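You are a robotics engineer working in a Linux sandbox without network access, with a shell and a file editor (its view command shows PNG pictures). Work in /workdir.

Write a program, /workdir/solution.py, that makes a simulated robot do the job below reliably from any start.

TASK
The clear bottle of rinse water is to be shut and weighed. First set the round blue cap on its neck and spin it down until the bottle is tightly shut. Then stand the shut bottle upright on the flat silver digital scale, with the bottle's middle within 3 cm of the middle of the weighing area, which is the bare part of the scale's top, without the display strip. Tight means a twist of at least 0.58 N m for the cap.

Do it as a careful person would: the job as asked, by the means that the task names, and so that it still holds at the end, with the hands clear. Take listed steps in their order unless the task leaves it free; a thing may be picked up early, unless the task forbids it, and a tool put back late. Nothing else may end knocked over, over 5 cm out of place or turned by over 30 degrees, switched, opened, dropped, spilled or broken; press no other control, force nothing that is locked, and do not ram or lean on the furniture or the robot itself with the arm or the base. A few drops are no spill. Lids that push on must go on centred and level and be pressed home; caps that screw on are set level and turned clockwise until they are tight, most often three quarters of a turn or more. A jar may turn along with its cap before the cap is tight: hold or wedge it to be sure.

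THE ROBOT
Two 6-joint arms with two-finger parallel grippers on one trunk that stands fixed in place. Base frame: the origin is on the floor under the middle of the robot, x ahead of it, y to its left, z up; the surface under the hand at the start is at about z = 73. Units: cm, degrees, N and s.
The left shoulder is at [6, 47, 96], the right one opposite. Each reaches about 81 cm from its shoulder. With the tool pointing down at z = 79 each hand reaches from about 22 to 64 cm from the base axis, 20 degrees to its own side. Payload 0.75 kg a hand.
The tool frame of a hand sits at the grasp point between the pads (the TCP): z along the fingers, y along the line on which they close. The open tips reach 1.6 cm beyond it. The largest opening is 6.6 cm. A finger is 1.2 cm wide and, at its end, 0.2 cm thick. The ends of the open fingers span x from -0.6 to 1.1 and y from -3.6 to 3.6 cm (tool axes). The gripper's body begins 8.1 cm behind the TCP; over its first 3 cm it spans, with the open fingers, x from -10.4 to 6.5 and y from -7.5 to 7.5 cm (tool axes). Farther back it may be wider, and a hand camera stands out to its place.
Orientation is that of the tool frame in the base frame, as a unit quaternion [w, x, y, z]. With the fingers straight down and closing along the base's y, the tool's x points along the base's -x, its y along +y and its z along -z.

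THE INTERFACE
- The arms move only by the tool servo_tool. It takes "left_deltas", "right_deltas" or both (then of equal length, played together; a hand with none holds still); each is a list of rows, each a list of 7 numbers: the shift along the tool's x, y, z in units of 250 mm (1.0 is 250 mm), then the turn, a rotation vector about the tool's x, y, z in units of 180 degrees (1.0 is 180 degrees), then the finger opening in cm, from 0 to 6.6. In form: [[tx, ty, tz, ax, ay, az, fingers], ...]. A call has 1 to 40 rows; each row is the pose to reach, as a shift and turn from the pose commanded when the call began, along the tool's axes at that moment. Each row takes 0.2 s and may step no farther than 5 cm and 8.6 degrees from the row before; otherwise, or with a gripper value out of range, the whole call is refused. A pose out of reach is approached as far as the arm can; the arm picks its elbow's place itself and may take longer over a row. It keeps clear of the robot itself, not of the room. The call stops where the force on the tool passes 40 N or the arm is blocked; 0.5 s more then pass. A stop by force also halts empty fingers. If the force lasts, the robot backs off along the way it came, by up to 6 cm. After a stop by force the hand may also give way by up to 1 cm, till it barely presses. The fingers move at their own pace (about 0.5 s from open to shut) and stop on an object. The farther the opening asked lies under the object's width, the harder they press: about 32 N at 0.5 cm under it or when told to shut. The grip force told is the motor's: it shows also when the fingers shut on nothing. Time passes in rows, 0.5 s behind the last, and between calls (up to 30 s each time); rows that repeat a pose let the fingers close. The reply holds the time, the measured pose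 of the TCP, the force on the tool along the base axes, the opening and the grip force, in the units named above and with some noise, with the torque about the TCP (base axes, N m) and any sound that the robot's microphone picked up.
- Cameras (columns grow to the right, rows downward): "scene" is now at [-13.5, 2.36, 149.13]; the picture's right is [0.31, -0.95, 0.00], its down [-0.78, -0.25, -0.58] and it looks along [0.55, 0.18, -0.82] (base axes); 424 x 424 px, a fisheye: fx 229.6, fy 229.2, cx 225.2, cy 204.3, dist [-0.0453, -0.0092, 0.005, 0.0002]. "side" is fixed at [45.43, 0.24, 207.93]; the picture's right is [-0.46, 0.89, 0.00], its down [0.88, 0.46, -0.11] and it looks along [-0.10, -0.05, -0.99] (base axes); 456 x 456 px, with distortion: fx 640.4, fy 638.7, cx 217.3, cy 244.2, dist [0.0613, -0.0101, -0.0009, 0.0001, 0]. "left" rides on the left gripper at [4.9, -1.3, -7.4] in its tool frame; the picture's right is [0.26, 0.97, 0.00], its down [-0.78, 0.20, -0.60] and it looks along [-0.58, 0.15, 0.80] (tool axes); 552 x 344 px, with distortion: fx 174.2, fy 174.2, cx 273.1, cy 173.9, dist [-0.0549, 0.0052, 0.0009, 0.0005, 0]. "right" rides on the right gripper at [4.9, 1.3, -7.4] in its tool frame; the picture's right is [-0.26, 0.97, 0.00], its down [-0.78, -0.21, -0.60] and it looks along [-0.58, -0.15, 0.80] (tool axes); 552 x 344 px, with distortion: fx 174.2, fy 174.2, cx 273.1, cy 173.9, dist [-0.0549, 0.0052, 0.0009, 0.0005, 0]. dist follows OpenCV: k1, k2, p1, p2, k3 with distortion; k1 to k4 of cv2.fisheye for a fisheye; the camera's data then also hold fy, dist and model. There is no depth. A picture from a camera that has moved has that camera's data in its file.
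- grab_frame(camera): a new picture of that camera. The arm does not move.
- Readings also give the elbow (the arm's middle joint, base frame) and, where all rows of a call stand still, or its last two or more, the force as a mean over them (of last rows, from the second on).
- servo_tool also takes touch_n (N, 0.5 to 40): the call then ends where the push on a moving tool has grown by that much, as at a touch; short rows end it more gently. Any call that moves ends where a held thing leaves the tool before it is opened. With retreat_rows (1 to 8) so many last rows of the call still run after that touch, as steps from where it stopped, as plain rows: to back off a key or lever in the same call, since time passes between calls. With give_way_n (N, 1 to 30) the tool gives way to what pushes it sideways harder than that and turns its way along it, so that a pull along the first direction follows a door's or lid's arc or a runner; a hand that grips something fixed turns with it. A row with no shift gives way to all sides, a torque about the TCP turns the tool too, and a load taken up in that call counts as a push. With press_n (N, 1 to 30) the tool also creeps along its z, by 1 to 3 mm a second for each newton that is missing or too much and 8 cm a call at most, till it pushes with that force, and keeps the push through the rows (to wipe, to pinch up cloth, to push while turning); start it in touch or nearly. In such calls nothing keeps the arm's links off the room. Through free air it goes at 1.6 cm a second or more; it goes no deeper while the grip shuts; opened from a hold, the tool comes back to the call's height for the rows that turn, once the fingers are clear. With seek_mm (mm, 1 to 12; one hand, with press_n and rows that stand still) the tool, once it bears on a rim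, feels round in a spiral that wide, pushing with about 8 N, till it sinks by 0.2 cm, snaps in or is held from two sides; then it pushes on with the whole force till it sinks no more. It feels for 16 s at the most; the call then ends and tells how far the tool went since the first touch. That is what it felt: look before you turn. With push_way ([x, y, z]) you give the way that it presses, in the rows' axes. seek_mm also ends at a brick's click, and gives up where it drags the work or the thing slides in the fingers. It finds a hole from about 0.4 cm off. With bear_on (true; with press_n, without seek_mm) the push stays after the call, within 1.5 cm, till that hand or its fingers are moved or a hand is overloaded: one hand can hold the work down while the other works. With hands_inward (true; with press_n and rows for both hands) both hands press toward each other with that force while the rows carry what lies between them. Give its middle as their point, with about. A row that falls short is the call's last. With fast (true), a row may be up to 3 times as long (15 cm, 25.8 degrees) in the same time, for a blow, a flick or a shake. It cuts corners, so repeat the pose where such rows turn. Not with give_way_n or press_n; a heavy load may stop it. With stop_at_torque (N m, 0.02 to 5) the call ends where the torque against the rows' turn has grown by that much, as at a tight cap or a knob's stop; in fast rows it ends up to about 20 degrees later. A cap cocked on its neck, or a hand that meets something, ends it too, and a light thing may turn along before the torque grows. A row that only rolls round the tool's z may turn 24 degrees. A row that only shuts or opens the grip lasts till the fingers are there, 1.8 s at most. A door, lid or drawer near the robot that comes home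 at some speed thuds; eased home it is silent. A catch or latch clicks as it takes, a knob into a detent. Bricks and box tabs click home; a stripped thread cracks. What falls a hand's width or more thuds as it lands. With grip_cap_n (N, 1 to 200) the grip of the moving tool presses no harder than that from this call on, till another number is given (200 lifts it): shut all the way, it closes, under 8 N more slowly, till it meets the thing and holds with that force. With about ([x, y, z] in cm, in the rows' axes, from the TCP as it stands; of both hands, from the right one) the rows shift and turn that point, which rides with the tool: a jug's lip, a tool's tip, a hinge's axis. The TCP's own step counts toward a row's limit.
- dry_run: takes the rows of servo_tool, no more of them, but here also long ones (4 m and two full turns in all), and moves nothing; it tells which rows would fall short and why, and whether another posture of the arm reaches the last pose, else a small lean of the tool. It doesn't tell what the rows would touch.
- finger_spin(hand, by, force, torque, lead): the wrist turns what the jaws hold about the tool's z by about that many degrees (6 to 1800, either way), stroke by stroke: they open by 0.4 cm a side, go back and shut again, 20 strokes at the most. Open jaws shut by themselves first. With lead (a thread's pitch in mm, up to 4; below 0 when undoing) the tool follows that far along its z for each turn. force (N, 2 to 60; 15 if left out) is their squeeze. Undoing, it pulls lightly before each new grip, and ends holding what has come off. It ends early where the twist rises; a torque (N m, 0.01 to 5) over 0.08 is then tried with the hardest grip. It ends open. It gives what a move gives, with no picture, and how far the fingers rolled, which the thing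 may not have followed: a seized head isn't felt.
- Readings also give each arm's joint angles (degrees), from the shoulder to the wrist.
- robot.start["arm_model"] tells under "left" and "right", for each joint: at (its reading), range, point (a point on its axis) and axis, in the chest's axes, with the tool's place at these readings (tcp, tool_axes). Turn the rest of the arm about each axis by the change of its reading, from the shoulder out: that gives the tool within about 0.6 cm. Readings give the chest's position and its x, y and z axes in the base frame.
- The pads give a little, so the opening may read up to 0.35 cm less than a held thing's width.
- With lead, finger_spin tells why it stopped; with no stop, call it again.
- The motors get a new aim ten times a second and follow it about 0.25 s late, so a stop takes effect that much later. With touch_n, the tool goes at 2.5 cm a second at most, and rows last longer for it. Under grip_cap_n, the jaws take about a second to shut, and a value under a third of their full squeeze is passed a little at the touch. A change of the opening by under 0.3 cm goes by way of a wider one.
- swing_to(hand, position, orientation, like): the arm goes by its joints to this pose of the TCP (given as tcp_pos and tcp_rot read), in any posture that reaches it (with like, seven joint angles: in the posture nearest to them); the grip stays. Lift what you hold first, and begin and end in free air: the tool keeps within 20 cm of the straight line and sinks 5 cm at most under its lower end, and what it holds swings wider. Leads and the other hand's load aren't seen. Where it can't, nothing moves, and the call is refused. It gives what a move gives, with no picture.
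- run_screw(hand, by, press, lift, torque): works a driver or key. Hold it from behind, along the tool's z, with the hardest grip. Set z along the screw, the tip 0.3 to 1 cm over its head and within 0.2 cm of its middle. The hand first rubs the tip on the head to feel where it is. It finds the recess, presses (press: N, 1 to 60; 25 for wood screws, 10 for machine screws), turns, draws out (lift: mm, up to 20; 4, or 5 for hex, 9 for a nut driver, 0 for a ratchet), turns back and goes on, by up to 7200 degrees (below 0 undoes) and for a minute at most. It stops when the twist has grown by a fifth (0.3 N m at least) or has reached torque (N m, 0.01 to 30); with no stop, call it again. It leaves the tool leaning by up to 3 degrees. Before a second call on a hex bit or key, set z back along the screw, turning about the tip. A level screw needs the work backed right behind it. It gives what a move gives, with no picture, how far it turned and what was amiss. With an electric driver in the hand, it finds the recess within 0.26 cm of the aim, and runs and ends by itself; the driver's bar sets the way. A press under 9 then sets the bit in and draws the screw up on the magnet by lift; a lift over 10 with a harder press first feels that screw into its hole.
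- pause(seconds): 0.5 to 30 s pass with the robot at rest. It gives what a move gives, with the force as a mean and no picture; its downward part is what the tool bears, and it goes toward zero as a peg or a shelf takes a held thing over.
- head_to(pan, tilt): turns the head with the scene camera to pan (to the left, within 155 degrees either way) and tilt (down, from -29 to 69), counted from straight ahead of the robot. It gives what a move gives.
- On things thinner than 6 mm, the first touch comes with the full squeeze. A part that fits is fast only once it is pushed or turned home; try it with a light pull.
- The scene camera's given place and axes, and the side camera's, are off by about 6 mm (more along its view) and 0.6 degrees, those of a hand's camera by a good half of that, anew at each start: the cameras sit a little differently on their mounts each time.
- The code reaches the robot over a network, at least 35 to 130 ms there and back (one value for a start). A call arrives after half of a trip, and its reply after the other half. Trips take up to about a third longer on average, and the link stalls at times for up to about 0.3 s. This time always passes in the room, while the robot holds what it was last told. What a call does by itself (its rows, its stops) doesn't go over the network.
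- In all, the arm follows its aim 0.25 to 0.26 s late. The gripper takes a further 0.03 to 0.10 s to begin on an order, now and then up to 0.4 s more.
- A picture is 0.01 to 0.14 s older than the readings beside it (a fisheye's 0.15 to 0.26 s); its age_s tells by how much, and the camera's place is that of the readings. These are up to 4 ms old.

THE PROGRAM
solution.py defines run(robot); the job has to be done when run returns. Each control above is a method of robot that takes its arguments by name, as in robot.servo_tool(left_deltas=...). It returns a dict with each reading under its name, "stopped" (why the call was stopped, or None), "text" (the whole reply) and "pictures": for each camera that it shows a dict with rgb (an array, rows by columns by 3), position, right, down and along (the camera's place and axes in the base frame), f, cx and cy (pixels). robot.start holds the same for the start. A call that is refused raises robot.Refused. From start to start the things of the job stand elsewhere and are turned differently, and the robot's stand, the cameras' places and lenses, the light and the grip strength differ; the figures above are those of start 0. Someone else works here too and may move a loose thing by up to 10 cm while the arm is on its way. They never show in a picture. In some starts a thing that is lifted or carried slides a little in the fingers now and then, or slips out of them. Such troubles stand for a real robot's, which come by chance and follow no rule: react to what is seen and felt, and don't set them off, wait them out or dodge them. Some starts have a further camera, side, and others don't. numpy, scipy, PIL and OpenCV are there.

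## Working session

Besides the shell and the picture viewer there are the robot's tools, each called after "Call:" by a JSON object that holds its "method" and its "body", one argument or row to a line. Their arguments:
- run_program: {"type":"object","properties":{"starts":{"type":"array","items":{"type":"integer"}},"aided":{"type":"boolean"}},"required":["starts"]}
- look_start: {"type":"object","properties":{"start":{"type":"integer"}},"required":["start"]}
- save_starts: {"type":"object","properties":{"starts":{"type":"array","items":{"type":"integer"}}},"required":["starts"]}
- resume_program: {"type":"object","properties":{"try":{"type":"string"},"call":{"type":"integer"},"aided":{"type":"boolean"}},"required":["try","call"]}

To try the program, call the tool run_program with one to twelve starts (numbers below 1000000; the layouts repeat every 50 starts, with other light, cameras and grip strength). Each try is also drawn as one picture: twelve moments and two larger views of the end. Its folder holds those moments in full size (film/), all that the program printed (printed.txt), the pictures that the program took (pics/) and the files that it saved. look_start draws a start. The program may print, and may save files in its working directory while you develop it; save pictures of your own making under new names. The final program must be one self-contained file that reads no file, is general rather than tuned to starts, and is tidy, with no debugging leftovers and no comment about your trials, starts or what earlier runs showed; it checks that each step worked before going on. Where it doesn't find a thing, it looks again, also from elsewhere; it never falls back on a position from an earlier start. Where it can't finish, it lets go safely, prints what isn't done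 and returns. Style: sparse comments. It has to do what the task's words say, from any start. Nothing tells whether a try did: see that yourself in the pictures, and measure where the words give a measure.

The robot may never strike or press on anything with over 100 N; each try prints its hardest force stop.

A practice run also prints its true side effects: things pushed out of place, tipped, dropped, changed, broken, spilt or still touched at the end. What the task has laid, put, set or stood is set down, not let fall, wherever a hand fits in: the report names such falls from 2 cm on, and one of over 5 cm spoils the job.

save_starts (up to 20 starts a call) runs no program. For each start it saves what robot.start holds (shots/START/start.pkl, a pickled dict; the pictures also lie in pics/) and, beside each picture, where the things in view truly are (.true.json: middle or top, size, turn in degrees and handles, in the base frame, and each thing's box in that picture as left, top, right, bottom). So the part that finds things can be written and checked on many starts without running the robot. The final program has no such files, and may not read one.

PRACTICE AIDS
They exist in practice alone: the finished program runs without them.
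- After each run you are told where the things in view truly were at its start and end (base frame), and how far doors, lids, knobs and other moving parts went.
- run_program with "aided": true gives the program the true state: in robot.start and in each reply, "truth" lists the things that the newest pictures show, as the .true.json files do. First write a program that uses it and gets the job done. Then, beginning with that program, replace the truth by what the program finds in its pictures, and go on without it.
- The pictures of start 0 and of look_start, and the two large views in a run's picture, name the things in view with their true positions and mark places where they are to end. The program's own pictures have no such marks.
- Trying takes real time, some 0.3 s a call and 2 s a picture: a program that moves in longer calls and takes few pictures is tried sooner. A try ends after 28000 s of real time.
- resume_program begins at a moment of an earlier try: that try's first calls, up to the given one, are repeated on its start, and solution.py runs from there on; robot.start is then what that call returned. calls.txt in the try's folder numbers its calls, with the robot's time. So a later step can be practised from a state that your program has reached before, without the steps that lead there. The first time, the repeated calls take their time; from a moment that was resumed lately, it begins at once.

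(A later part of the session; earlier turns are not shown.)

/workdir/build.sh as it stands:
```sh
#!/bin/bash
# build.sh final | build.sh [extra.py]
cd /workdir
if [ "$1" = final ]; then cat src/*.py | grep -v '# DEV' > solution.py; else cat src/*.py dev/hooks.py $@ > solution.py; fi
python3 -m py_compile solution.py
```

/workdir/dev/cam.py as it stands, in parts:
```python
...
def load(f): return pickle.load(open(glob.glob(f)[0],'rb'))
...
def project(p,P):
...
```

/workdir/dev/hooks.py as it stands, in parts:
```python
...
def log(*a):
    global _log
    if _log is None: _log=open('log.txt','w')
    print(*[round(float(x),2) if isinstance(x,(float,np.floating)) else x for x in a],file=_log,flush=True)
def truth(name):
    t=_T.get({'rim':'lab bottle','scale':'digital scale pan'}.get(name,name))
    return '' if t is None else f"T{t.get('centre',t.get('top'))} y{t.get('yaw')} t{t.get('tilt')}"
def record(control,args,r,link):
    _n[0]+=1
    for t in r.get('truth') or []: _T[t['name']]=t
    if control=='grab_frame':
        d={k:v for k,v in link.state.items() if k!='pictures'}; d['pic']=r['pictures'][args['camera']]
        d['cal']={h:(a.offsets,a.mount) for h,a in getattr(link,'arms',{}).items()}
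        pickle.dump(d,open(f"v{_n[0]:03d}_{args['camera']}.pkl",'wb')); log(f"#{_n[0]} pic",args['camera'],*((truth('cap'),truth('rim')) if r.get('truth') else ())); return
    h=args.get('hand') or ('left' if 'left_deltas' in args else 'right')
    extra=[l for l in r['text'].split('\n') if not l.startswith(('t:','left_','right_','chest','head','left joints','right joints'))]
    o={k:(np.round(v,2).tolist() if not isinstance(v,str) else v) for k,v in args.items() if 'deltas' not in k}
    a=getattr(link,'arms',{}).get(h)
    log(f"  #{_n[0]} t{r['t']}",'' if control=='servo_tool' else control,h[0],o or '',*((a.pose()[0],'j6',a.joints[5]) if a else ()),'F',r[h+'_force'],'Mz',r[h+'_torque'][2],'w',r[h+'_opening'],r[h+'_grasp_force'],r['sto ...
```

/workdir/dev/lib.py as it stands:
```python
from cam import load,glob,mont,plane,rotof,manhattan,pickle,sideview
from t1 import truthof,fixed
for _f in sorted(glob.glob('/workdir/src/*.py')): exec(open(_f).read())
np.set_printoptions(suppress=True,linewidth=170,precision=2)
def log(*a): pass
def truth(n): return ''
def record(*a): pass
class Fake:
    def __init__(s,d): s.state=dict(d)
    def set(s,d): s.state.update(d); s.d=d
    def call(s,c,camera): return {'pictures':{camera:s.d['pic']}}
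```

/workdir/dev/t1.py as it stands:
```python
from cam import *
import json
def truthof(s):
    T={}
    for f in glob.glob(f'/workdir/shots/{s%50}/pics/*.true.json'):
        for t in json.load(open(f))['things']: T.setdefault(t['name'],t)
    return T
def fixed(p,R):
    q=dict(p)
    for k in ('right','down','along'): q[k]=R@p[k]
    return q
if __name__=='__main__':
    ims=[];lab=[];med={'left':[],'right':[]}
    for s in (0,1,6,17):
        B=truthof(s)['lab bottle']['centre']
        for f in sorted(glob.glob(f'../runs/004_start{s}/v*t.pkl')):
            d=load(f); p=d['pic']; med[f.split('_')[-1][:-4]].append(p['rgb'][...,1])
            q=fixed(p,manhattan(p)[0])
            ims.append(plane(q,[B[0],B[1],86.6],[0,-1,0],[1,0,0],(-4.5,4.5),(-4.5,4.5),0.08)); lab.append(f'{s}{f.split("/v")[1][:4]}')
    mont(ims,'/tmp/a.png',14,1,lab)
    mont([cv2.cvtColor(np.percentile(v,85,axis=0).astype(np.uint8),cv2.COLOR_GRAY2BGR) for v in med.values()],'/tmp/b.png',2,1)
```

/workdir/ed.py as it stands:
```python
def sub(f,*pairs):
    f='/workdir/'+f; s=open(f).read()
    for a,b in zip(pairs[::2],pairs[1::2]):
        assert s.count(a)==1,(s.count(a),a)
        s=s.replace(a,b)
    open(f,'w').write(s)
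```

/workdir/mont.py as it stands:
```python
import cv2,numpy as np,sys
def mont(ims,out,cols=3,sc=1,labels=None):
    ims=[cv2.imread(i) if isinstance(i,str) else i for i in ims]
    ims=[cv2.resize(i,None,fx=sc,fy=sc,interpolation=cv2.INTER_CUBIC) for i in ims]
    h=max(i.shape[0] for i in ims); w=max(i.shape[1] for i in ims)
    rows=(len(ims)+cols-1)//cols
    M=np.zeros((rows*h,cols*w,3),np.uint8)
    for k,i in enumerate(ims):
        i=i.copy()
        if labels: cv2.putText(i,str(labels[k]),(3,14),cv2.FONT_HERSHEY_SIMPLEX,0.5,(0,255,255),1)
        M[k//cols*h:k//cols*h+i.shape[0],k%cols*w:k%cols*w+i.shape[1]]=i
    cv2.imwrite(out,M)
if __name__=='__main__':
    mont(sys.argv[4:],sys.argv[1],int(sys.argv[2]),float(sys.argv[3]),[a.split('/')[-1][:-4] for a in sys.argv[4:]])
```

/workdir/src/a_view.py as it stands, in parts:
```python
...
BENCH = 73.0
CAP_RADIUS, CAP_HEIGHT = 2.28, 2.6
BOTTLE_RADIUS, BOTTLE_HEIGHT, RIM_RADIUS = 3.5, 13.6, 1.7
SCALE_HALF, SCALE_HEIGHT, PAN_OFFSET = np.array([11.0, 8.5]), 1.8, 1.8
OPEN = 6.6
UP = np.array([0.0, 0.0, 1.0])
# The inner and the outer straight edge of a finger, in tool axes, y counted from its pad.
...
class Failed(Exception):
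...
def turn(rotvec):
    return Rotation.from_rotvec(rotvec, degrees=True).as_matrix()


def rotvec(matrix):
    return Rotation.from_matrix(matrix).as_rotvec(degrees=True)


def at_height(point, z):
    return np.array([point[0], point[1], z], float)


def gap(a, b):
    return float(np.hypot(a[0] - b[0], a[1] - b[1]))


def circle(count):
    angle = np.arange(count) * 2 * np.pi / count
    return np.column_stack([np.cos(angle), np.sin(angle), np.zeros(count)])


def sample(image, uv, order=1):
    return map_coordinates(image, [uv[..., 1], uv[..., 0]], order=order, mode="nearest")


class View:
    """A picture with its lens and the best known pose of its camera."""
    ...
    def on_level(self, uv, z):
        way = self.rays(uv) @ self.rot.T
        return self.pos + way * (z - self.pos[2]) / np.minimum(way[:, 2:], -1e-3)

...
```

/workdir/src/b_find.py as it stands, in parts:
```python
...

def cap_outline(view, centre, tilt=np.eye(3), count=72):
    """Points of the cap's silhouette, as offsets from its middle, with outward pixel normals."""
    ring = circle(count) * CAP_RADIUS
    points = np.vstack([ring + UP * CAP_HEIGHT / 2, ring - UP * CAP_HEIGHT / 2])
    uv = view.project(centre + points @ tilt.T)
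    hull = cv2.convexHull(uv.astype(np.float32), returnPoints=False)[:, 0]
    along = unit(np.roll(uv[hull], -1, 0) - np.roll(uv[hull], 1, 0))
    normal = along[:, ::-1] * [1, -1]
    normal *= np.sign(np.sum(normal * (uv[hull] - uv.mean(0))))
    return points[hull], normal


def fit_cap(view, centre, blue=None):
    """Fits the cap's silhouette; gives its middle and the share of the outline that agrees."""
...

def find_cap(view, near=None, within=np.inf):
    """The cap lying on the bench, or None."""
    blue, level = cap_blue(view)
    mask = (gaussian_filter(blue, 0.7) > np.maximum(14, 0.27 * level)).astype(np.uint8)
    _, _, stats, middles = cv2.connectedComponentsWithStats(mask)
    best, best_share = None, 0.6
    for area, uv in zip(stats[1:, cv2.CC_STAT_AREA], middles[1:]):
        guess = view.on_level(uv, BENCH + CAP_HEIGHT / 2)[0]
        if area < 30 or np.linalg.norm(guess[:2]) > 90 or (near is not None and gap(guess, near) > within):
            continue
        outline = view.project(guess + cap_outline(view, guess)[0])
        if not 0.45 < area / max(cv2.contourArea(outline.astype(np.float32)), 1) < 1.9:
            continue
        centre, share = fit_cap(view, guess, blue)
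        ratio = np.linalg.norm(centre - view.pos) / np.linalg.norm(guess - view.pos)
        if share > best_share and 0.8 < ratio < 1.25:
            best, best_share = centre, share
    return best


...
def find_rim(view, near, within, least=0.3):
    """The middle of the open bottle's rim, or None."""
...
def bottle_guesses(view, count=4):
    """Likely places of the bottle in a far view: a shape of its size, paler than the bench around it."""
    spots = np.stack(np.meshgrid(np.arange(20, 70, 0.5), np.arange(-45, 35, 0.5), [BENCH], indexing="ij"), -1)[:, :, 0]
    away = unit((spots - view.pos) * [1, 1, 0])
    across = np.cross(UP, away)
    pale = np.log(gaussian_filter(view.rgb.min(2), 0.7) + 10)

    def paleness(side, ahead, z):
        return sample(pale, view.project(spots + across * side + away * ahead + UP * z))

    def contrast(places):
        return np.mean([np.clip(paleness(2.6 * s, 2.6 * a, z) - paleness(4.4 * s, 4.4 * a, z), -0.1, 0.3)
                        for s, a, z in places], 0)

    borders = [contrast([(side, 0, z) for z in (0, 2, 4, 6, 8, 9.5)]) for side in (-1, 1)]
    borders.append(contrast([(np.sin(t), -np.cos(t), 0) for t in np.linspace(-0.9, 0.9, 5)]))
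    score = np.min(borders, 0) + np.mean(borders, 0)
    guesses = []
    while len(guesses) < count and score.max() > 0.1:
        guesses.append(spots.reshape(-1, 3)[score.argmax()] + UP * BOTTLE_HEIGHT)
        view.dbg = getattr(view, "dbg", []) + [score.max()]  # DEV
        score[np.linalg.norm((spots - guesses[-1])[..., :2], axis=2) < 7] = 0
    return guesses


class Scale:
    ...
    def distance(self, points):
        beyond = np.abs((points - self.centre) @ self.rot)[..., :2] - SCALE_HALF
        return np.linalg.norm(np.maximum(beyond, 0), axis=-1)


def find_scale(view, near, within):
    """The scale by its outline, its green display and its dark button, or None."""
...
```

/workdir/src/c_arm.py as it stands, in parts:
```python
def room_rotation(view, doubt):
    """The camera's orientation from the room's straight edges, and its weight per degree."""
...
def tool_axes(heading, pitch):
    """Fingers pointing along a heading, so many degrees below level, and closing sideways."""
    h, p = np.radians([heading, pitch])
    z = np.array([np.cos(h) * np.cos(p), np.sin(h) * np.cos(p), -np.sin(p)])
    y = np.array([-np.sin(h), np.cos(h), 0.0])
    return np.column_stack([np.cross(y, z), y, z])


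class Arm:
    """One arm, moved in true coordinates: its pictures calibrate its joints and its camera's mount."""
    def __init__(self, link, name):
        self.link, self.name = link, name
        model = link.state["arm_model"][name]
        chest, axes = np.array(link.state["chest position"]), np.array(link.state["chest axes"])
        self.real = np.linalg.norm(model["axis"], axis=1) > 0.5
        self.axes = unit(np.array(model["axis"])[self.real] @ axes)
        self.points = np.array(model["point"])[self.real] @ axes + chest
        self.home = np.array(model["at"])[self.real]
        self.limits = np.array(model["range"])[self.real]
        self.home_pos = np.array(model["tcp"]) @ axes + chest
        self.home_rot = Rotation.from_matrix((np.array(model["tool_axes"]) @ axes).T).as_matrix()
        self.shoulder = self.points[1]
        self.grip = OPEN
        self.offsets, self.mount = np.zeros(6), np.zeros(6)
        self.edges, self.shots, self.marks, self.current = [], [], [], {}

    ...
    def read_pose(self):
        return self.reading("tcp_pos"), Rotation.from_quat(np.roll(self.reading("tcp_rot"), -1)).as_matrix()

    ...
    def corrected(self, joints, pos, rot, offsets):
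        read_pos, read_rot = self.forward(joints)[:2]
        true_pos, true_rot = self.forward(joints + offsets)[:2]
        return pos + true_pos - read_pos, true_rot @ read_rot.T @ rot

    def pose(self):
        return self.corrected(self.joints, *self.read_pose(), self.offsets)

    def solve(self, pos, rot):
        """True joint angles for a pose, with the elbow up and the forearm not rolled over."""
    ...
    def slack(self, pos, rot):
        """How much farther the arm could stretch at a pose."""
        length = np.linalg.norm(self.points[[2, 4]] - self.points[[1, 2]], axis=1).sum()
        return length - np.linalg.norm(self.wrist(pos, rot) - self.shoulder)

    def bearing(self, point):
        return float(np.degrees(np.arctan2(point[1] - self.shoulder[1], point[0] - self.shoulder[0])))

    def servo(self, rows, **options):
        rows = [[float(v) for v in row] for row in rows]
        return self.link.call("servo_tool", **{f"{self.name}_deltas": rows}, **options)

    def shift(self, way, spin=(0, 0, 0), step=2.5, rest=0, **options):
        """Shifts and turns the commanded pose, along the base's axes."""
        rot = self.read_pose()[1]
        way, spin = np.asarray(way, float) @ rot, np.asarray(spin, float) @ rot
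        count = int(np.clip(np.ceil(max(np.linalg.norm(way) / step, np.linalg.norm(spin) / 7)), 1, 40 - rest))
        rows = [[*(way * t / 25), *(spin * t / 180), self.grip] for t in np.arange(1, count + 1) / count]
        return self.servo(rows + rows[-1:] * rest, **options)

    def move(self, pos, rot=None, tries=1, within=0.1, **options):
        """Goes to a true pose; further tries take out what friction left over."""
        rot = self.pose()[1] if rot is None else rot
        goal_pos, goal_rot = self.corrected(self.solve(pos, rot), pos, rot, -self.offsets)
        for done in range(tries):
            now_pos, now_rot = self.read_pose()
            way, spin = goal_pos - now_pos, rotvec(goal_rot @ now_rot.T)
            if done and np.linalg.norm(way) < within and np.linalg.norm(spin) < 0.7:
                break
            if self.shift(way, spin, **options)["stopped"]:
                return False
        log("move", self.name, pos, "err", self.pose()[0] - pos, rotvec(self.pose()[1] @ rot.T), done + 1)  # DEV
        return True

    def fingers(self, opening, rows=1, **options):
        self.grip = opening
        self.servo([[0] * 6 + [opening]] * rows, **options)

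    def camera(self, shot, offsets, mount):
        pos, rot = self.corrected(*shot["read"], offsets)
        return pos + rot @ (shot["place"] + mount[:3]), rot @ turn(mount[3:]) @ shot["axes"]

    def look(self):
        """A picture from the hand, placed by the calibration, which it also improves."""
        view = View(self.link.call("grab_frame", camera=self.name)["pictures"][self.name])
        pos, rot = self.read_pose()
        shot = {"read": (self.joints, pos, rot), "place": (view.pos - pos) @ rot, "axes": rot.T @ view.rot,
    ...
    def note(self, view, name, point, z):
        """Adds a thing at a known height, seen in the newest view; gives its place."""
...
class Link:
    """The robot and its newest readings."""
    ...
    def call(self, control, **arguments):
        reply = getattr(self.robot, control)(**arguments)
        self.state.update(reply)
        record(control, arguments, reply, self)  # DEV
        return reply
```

View /tmp/m.png

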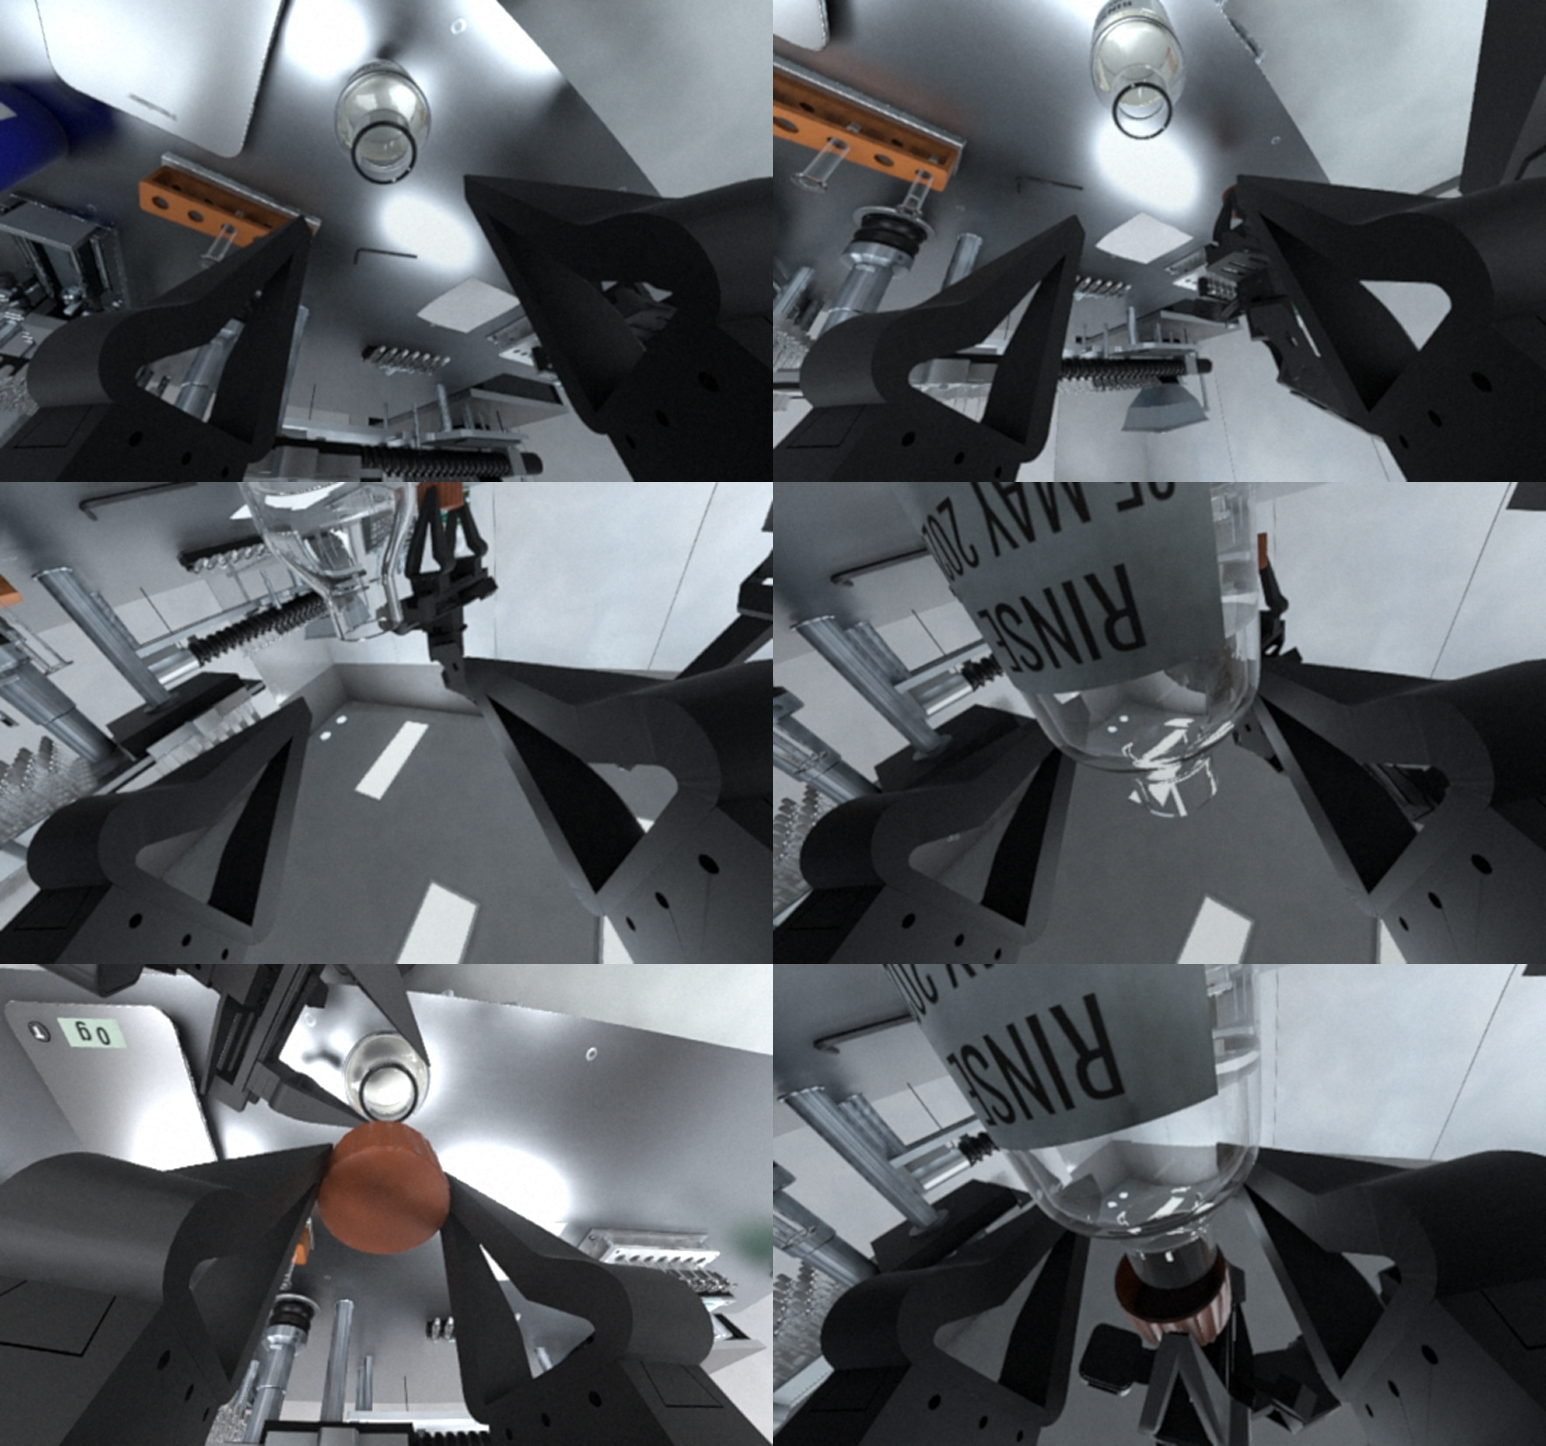

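```bash
cd /workdir/dev && sed -n 1,60p cam.py | grep -n -A8 "def plane\|def sideview"; python3 -c "
from lib import *
ims=[];lab=[]
for s in range(40):
    d=load(f'../shots/{s}/start.pkl')
    if 'side' not in d['pictures']: continue
    v=View(d['pictures']['side'])
    if v.rot[2,2]>-0.9: continue
    g=np.stack(np.meshgrid(np.arange(80,15,-.25),np.arange(45,-50,-.25),[73],indexing='ij'),-1)[:,:,0]
    uv=v.project(g); im=np.stack([sample(v.rgb[...,c],uv) for c in (2,1,0)],-1).astype(np.uint8).copy()
    for p in ((38,4),(38,27)): cv2.circle(im,(int((45-p[1])*4),int((80-p[0])*4)),14,(0,0,255))
    ims.append(im); lab.append(s)
print(lab)
mont(ims[:16],'/tmp/m.png',4,1,lab)
"
```

```text
16:def plane(p,o,u,v,ur,vr,res):
17-    U,V=np.meshgrid(np.arange(*ur,res),np.arange(*vr,res)[::-1])
18-    uv=project(p,np.asarray(o)+U[...,None]*np.asarray(u)+V[...,None]*np.asarray(v)).astype(np.float32)
19-    return cv2.remap(np.ascontiguousarray(p['rgb'][...,::-1]),uv[...,0],uv[...,1],cv2.INTER_CUBIC)
20:def sideview(p,B,ur=(-6,6),vr=(72,90),res=0.025):
21-    d=np.array(B)-p['position']; d[2]=0; d/=np.linalg.norm(d); u=np.array([d[1],-d[0],0])
22-    im=plane(p,[B[0],B[1],0],u,[0,0,1],ur,vr,res)
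23-    for z in range(int(vr[0]),int(vr[1])):
24-        y=int((vr[1]-z)/res); cv2.line(im,(0,y),(25,y),(0,255,0),1); cv2.putText(im,str(z),(26,y+4),0,0.4,(0,255,0))
25-    for x in range(int(ur[0]),int(ur[1])):
26-        X=int((x-ur[0])/res); cv2.line(im,(X,0),(X,10 if x else 30),(0,255,0),1)
27-    return im
28-def rotof(d,h):
[0, 1, 2, 3, 4, 5, 6, 7, 8, 9, 10, 11, 12, 13, 14, 15, 16, 17, 18, 19, 20, 21, 22, 23, 24, 25, 26, 27, 28, 29, 30, 31, 32, 33, 34, 35, 36, 37, 38, 39]
```

View /tmp/m.png

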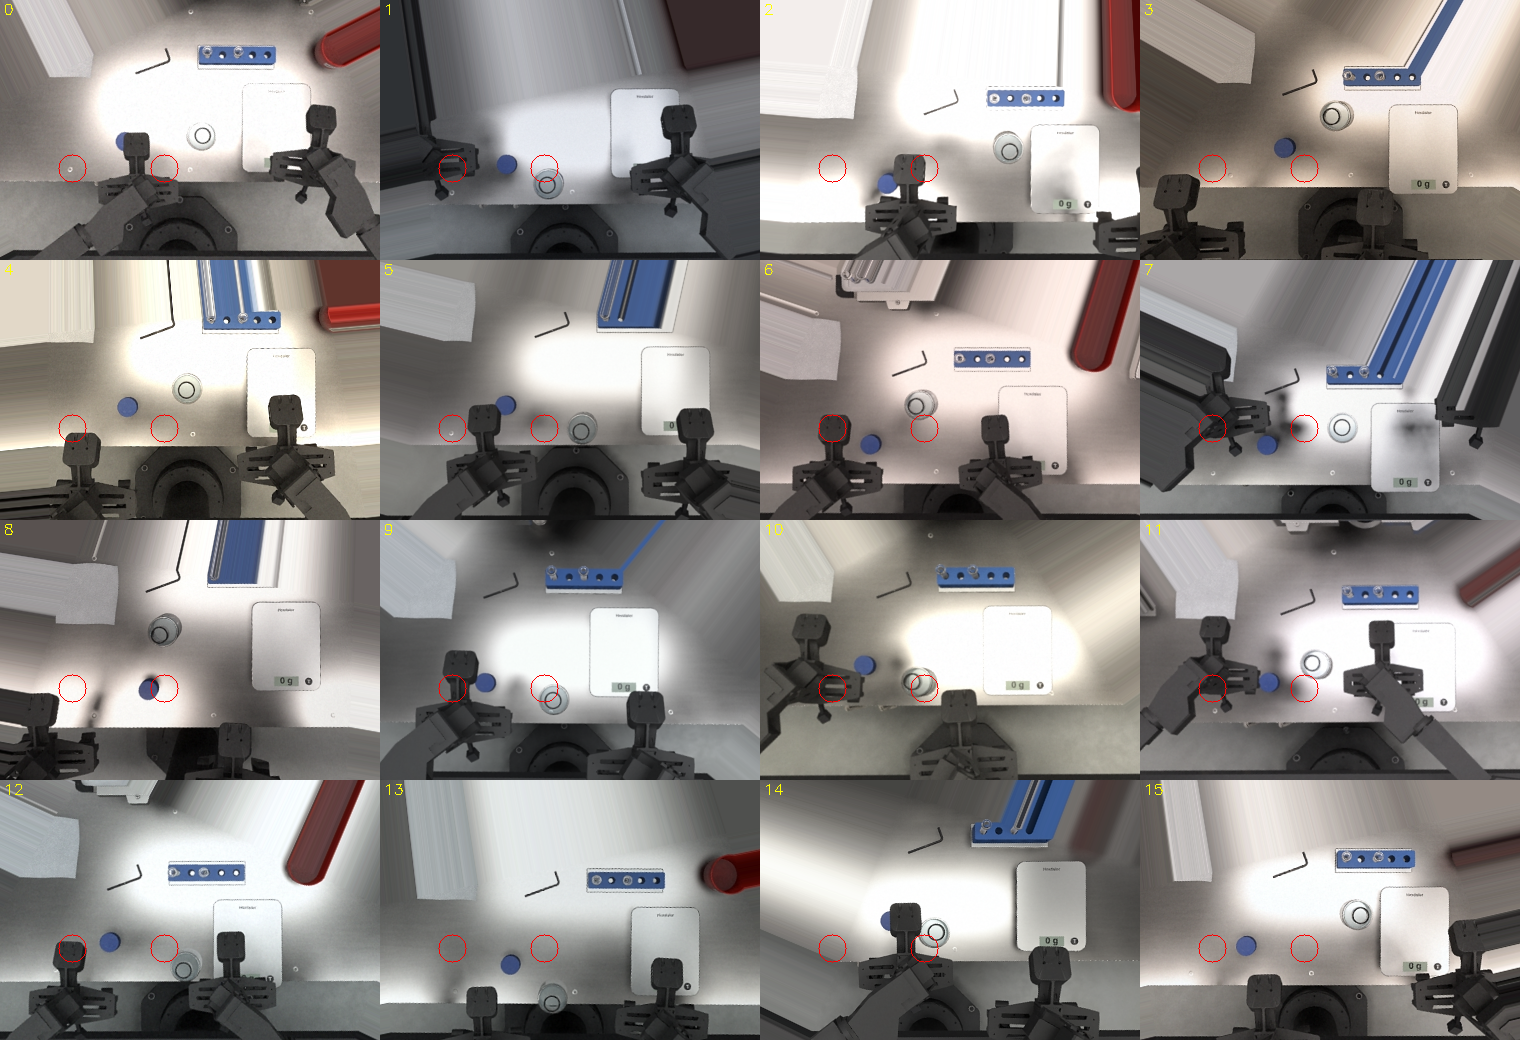

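```bash
cd /workdir && python3 - <<'EOF'
from ed import sub
s=open('src/c_arm.py').read()
a=s.index("    def servo(self"); b=s.index("    def fingers(self")
s=s[:a]+'''    def servo(self, rows, **options):
        rows = np.array(rows, float)
        reply = self.link.call("servo_tool", **{f"{self.name}_deltas": rows.tolist()}, **options)
        pos, rot = self.aim
        self.aim = pos + rot @ rows[-1, :3] * 25, rot @ turn(rows[-1, 3:6] * 180)
        if reply["stopped"]:
            self.aim = self.read_pose()
        elif "press_n" in options:
            self.aim[0][2] = self.read_pose()[0][2] - 0.5
        return reply["stopped"]

    def steer(self, pos, rot, step=3.0, rest=0, **options):
        way, spin = (pos - self.aim[0]) @ self.aim[1], rotvec(self.aim[1].T @ rot)
        count = int(np.clip(np.ceil(max(np.linalg.norm(way) / step, np.linalg.norm(spin) / 8)), 1, 40 - rest))
        rows = [[*(way * t / 25), *(spin * t / 180), self.grip] for t in np.arange(1, count + 1) / count]
        return self.servo(rows + rows[-1:] * rest, **options)

    def move(self, pos, rot, tries=1, within=0.15, **options):
        """Goes to a true pose, aiming beyond it by what the joints' friction will hold back."""
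        goal_pos, goal_rot = self.corrected(self.solve(pos, rot), pos, rot, -self.offsets)
        goal = self.solve(goal_pos, goal_rot)
        for done in range(tries):
            now_pos, now_rot = self.read_pose()
            way, spin = goal_pos - now_pos, rotvec(goal_rot @ now_rot.T)
            if done and np.linalg.norm(way) < within and np.linalg.norm(spin) < 0.7:
                break
            lag = self.solve(*self.aim) - self.solve(now_pos, now_rot)
            lag = np.clip(lag, *(JOINT_LAG + [[-0.8], [0.8]] if done else JOINT_LAG))
            last = min(1, 4 / (np.linalg.norm(way) + 1e-9))
            travel = goal - self.solve(goal_pos - way * last, turn(-spin * last) @ goal_rot)
            lag = np.select([travel < -0.08, travel > 0.08],
                            [np.minimum(lag, JOINT_LAG[0]), np.maximum(lag, JOINT_LAG[1])], lag)
            stopped = self.steer(*self.corrected(goal, goal_pos, goal_rot, lag), **options)
            if stopped:
                raise Failed(f"the {self.name} arm was stopped: {stopped}")
        log("move", self.name, pos, "err", self.pose()[0] - pos, rotvec(self.pose()[1] @ rot.T), "slack", self.slack(pos, rot))  # DEV

'''+s[b:]
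s=s.replace("        self.grip = OPEN\n","        self.grip, self.aim = OPEN, self.read_pose()\n")
s=s.replace('''    def servo(self, rows''','''    def steepest(self, pos, pitch=90, slack=3.0):
        """The hand pointing away from the shoulder, as steeply as the reach allows."""
        while pitch > 0 and self.slack(pos, tool_axes(self.bearing(pos), pitch)) < slack:
            pitch -= 5
        return tool_axes(self.bearing(pos), pitch)

    def servo(self, rows''')
open('src/c_arm.py','w').write(s)
sub('src/a_view.py','OPEN = 6.6\n','''RIM = BENCH + BOTTLE_HEIGHT
CAP_LYING, CAP_SHUT = BENCH + CAP_HEIGHT / 2, RIM - 0.7
TRAVEL = RIM + 8
OPEN, CAP_WIDTH, NECK_WIDTH = 6.6, 4.5, 3.65
PAD = np.array([0.3, 0.0, 0.6])
JOINT_LAG = np.array([[-0.14, -1.3, -0.45, -0.2, -0.3, -0.2], [0.14, 0.6, 0.45, 0.2, 0.2, 0.2]])
''')
sub('src/b_find.py','def find_cap(view, near=None, within=np.inf):\n    """The cap lying on the bench, or None."""','def find_cap(view, near, within):\n    """The cap\'s middle, at about the height of the given place, or None."""',
'view.on_level(uv, BENCH + CAP_HEIGHT / 2)[0]','view.on_level(uv, near[2])[0]',
'if area < 30 or np.linalg.norm(guess[:2]) > 90 or (near is not None and gap(guess, near) > within):','if area < 30 or gap(guess, near) > within:',
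'def cap_outline(view, centre, tilt=np.eye(3), count=72):','def cap_outline(view, centre):','circle(count) * CAP_RADIUS','circle(72) * CAP_RADIUS','centre + points @ tilt.T','centre + points')
EOF
cat > src/d_task.py <<'EOF'


def clearance(pos, rot, bottle):
    """The least distance between the open gripper and the bottle."""
    profile = [(1, BOTTLE_RADIUS), (3.5, BOTTLE_RADIUS), (6, BOTTLE_RADIUS), (8.5, BOTTLE_RADIUS), (10, 2.7), (11.5, 2),
               (BOTTLE_HEIGHT, 2)]
    points = (np.vstack([at_height(bottle, BENCH + z) + circle(16) * r for z, r in profile]) - pos) @ rot
    boxes = [([-10.4, -7.5, -20], [6.5, 7.5, -7]), ([-3, -6, -7], [3, 6, -2]), ([-1.5, -4.8, -2], [1.7, 4.8, 1.6])]
    return min(np.linalg.norm(points - np.clip(points, *box), axis=1).min() for box in boxes)


class Job:
    def __init__(self, robot):
        self.link = Link(robot)
        self.left, self.right = Arm(self.link, "left"), Arm(self.link, "right")
        self.link.arms = {"left": self.left, "right": self.right}  # DEV
        self.cap = self.bottle = self.scale = None

    def see(self, arm, name, near, within=13):
        """The place of the cap or of the open rim as a hand's camera shows it now, or None."""
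        view = arm.look()
        found = (find_rim if name == "rim" else find_cap)(view, near, within)
        log("see", name, found, getattr(view, "dbg", ""))  # DEV
        return None if found is None else arm.note(view, name, found, near[2])

    def see_from_above(self, arm, name, near):
        pos = at_height(near, max(near[2] + 11, RIM + 5))
        arm.move(pos, arm.steepest(pos), step=4, rest=1)
        return self.see(arm, name, near)

    def withdraw(self, arm):
        pos, rot = arm.pose()
        if pos[2] < RIM + 4:
            arm.move(at_height(pos - rot[:, 2] * 4, RIM + 6), rot)

    def park(self, arm):
        self.withdraw(arm)
        pos = np.array([30, arm.shoulder[1] * 0.85, TRAVEL + 2])
        arm.move(pos, tool_axes(arm.bearing(pos), 80), step=4.5)

    def overview(self):
        view = View(self.link.call("grab_frame", camera="scene")["pictures"]["scene"])
        view.rot = room_rotation(view, 1)[0]
        return view

    def survey(self):
        self.link.call("head_to", pan=0, tilt=52)
        for arm in (self.left, self.right):
            arm.look()
            self.park(arm)
        view = self.overview()
        cap = find_cap(view, np.array([40, 0, CAP_LYING]), 45)
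        self.cap = view.on_level(view.project(cap), CAP_LYING)[0]
        self.scale = find_scale(view, (45, -15), 32)
        guesses = bottle_guesses(view)
        log("survey", self.cap, self.scale.pan, guesses, truth("cap"), truth("scale"), truth("rim"))  # DEV
        for guess in guesses:
            self.bottle = self.see_from_above(self.right, "rim", guess)
            if self.bottle is not None:
                break
        self.park(self.right)
        self.front = min(self.cap[0], self.bottle[0] + 2, self.scale.centre[0] - 4)

    def grasp(self, arm, name, place, plan, width):
        """Closes in on a thing, following it if it has moved, and grips it; gives its place."""
        for _ in range(4):
            pos, rot = plan(place)
            arm.move(pos + UP * 5.5, rot, rest=1)
            seen = self.see(arm, name, place)
            if seen is None:
                raise Failed(f"the {name} is no longer in view")
            moved, place = gap(seen, place), seen
            if moved < 1.5:
                break
            self.withdraw(arm)
        pos = plan(place, rot)[0]
        arm.move(pos + UP * 3, rot, tries=2, within=0.3)
        arm.move(pos, rot, tries=3, within=0.2, step=1)
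        arm.fingers(0)
        self.check_grip(arm, width)
        return place

    def check_grip(self, arm, width):
        if abs(arm.opening - width) > 0.35:
            raise Failed(f"the {arm.name} hand has no proper hold")

    def pick_cap(self):
        arm = self.left
        self.cap = self.see_from_above(arm, "cap", self.cap)

        def plan(place, rot=None):
            if rot is None:
                rot = max((tool_axes(h, 90) for h in (10, 30, -10, 50, -30, 70, 90)),
                          key=lambda r: min(clearance(place + UP, r, self.bottle), 1.5))
            log("clearance", clearance(place + UP, rot, self.bottle))  # DEV
            return place + UP, rot

        self.cap = self.grasp(arm, "cap", self.cap, plan, CAP_WIDTH)
        pos, rot = arm.pose()
        arm.move(pos + UP * 3, rot)
        arm.move(np.array([max(self.front, 34), 30, pos[2] + 3]), tool_axes(10, 90))

    def carry(self, arm, place, goal, lift, width):
        pos, rot = arm.pose()
        swing = turn(UP * (arm.bearing(goal) - arm.bearing(place)))
        end = goal + swing @ (pos - place)
        height = max(pos[2], end[2]) + lift
        arm.move(at_height(pos, height), rot, tries=2, within=0.5, step=1)
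        self.check_grip(arm, width)
        arm.move(at_height(end, height), swing @ rot, tries=2, within=0.5, step=1.5)
        self.check_grip(arm, width)
        arm.look(); self.overview()  # DEV
        arm.move(end - UP * 0.2, swing @ rot, tries=2, within=0.4, step=0.4)
        arm.fingers(OPEN)
        arm.move(end + UP * 6, swing @ rot, rest=1)

    def work_spot(self):
        spot = np.array([max(self.front, 34), -5, RIM])
        while self.left.slack(spot, tool_axes(0, 90)) < 5.5 or self.scale.distance(spot) < 7:
            spot[1] += 0.5
        return spot

    def move_bottle(self, name, goal, depth, width):
        arm = self.right

        def plan(place, rot=None):
            if rot is None:
                far = max(place, goal, key=lambda p: gap(p, arm.shoulder))
                rot = turn(UP * (arm.bearing(place) - arm.bearing(far))) @ arm.steepest(far + UP * 3, 65, 4)
            return place - UP * depth - rot @ PAD, rot

        place = self.grasp(arm, name, self.bottle, plan, width)
        self.carry(arm, place, goal, 1.3, width)
        self.bottle = self.see(arm, name, goal)

    def hold_bottle(self):
        arm = self.right
        self.bottle = self.see_from_above(arm, "rim", self.bottle)
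        if self.left.slack(self.bottle, tool_axes(0, 90)) < 4:
            self.move_bottle("rim", self.work_spot(), 1.1, NECK_WIDTH)
        else:
            pos = self.bottle + UP * 5
            arm.move(pos, arm.steepest(pos, 70), rest=1)
            self.bottle = self.see(arm, "rim", self.bottle)
        rot = tool_axes(arm.bearing(self.bottle), 0)
        self.hold = at_height(self.bottle, BENCH + 9.7) + rot[:, 2] * 0.0, rot
        arm.move(self.bottle - rot[:, 2] * 7 + UP, rot)
        arm.move(self.hold[0] - rot[:, 2] * 5 + UP * 1.8, rot, tries=2, within=0.3)
        arm.move(self.hold[0] + UP * 1.8, rot, tries=2, within=0.3, step=1.2)
        arm.move(*self.hold, tries=2, within=0.2, step=0.8)
        arm.fingers(0)
        if arm.opening < 5:
            raise Failed("the bottle's shoulder is not between the fingers")

    def set_cap(self):
        arm = self.left
        self.check_grip(arm, CAP_WIDTH)
        arm.move(at_height(arm.pose()[0], RIM + 7), arm.pose()[1])
        for heading, z in ((20, RIM + 8), (75, RIM + 6.5)):
            rot = tool_axes(heading, 90)
            arm.move(at_height(self.bottle, z) - rot[:, 0] * 2.5, rot, rest=1)
            view = arm.look()
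            rim = find_rim(view, self.bottle, 3)
            if rim is not None:
                self.bottle = arm.note(view, "rim", rim, RIM)
        pos, now = arm.pose()
        centre, share = fit_cap(view, pos + now[:, 2])
        held = (centre - pos) @ now
        log("held", held, share)  # DEV
        pos = self.bottle + UP * CAP_HEIGHT / 2 - rot @ held
        arm.move(pos + UP * 2, rot, tries=2, within=0.3)
        arm.move(pos + UP * 0.5, rot, tries=3, within=0.12, step=0.6)
        arm.look()  # DEV
        arm.servo([[0] * 7] * 10, press_n=8, seek_mm=5)
        arm.look()  # DEV
        pos, now = arm.pose()
        if (pos + now @ held)[2] > RIM + 0.5:
            raise Failed("the cap does not sit on the neck")

    def screw(self):
        arm = self.left
        for stroke in range(8):
            stopped = arm.servo([[0, 0, 0, 0, 0, k * 5 / 180, 0] for k in range(1, 22)], press_n=4, stop_at_torque=0.3)
            self.right.look()  # DEV
            if stopped:
                return
            pos = arm.pose()[0]
            arm.fingers(5.8)
            arm.move(pos, tool_axes(75, 90), tries=2, within=0.2)
            arm.fingers(0)
            self.check_grip(arm, CAP_WIDTH)


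def run(robot):
    job = Job(robot)
    job.survey()
    job.pick_cap()
    job.hold_bottle()
    job.set_cap()
    job.screw()
EOF
python3 - <<'EOF'
import sys; sys.path.insert(0,'/workdir')
from ed import sub
sub('dev/hooks.py',"r[h+'_grasp_force'],r['stopped'] or '',*extra)","r[h+'_grasp_force'],'|',r[oh+'_opening'],r[oh+'_torque'][2],r[oh+'_force'][2],r['stopped'] or '',*[e for e in extra if not r['stopped'] or r['stopped'] not in e])",
"    a=getattr(link,'arms',{}).get(h)\n","    a=getattr(link,'arms',{}).get(h); oh='left' if h=='right' else 'right'\n")
sub('src/b_find.py','''        view.dbg = getattr(view, "dbg", []) + [score.max()]  # DEV\n''','')
EOF
./build.sh
```

```text
(no output)
```

Call:
{"method": "run_program", "body": {
  "starts": [0],
  "aided": true
}}

```text
start 0: the program ran to its end; ended at 116 s after 74 calls; force stops 0; side effects: water bottle is still touched; water bottle/cap is still touched; picture: runs/009_start0/film.png
truly, at the start (base frame, cm): lab bottle middle [45.5, -5.5, 79.8], turned -32.0 degrees; digital scale pan top [49.3, -24.2, 74.8], turned -90.0 degrees; cap middle [44.0, 13.0, 74.3], turned -90.0 degrees; digital scale tare button middle [38.9, -29.7, 74.9], slid to -0.0 (shut 0.0, open 0.2); digital scale middle [47.5, -24.2, 73.9], turned -90.0 degrees; glass tube middle [65.0, -14.0, 78.8], turned -90.0 degrees; hex key middle [64.0, 6.8, 73.2], turned -70.0 degrees; glass tube middle [65.0, -6.8, 78.8], turned -90.0 degrees; blue tube stand middle [65.0, -14.2, 75.5], turned -90.0 degrees; reject pot middle [66.5, -38.2, 77.3], turned -90.0 degrees; glass tube middle [80.5, -23.5, 95.5], turned -90.0 degrees; glass tube middle [80.5, -26.3, 95.5], turned -90.0 degrees; glass tube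 middle [80.5, -20.7, 95.5], turned -90.0 degrees; glass tube middle [80.5, -29.2, 95.5], turned -90.0 degrees; glass tube middle [80.5, -17.8, 95.5], turned -90.0 degrees; glass tube middle [80.5, -32.0, 95.5], turned -90.0 degrees
truly, at the end (base frame, cm): lab bottle middle [45.1, 7.5, 79.8], turned -21.0 degrees; digital scale pan top [49.3, -24.2, 74.8], turned -90.0 degrees; cap middle [45.1, 7.4, 85.9], turned -79.0 degrees; hex key middle [64.0, 6.8, 73.2], turned -70.0 degrees; glass tube middle [65.0, -6.8, 78.8], turned -90.0 degrees; glass tube middle [65.0, -14.0, 78.8], turned -90.0 degrees; blue tube stand middle [65.0, -14.2, 75.5], turned -90.0 degrees; lint-free wipe middle [67.5, 28.7, 73.1], its own corners [[60.2, 36.6, 73.1], [59.8, 21.9, 73.2], [74.5, 21.1, 73.1], [74.9, 35.8, 73.1]], 100% lying open; digital scale middle [47.5, -24.2, 73.9], turned -90.0 degrees; glass tube middle [80.3, 7.4, 101.0], turned -90.0 degrees; glass tube middle [80.3, 10.2, 101.0], turned -90.0 degrees; glass tube middle [80.3, 4.5, 101.0], turned -90.0 degrees; glass tube middle [80.3, -4.0, 101.0], turned -90.0 degrees; glass tube middle [80.3, -6.8, 101.0], turned -90.0 degrees; glass tube middle [80.5, -15.0, 95.5], turned -90.0 degrees; glass tube middle [80.5, -17.8, 95.5], turned -90.0 degrees
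truly, parts that move: digital scale tare button slides from 0 (shut) to 2 (open) mm: -0 at the start, -0 to -0 on the way, -0 at the end; middle left machine door turns from 0 (shut) to 100 (open) degrees: 0 at the start, 0 to 0 on the way, 0 at the end; far left machine door turns from 0 (shut) to 100 (open) degrees: 0 at the start, 0 to 0 on the way, 0 at the end
```

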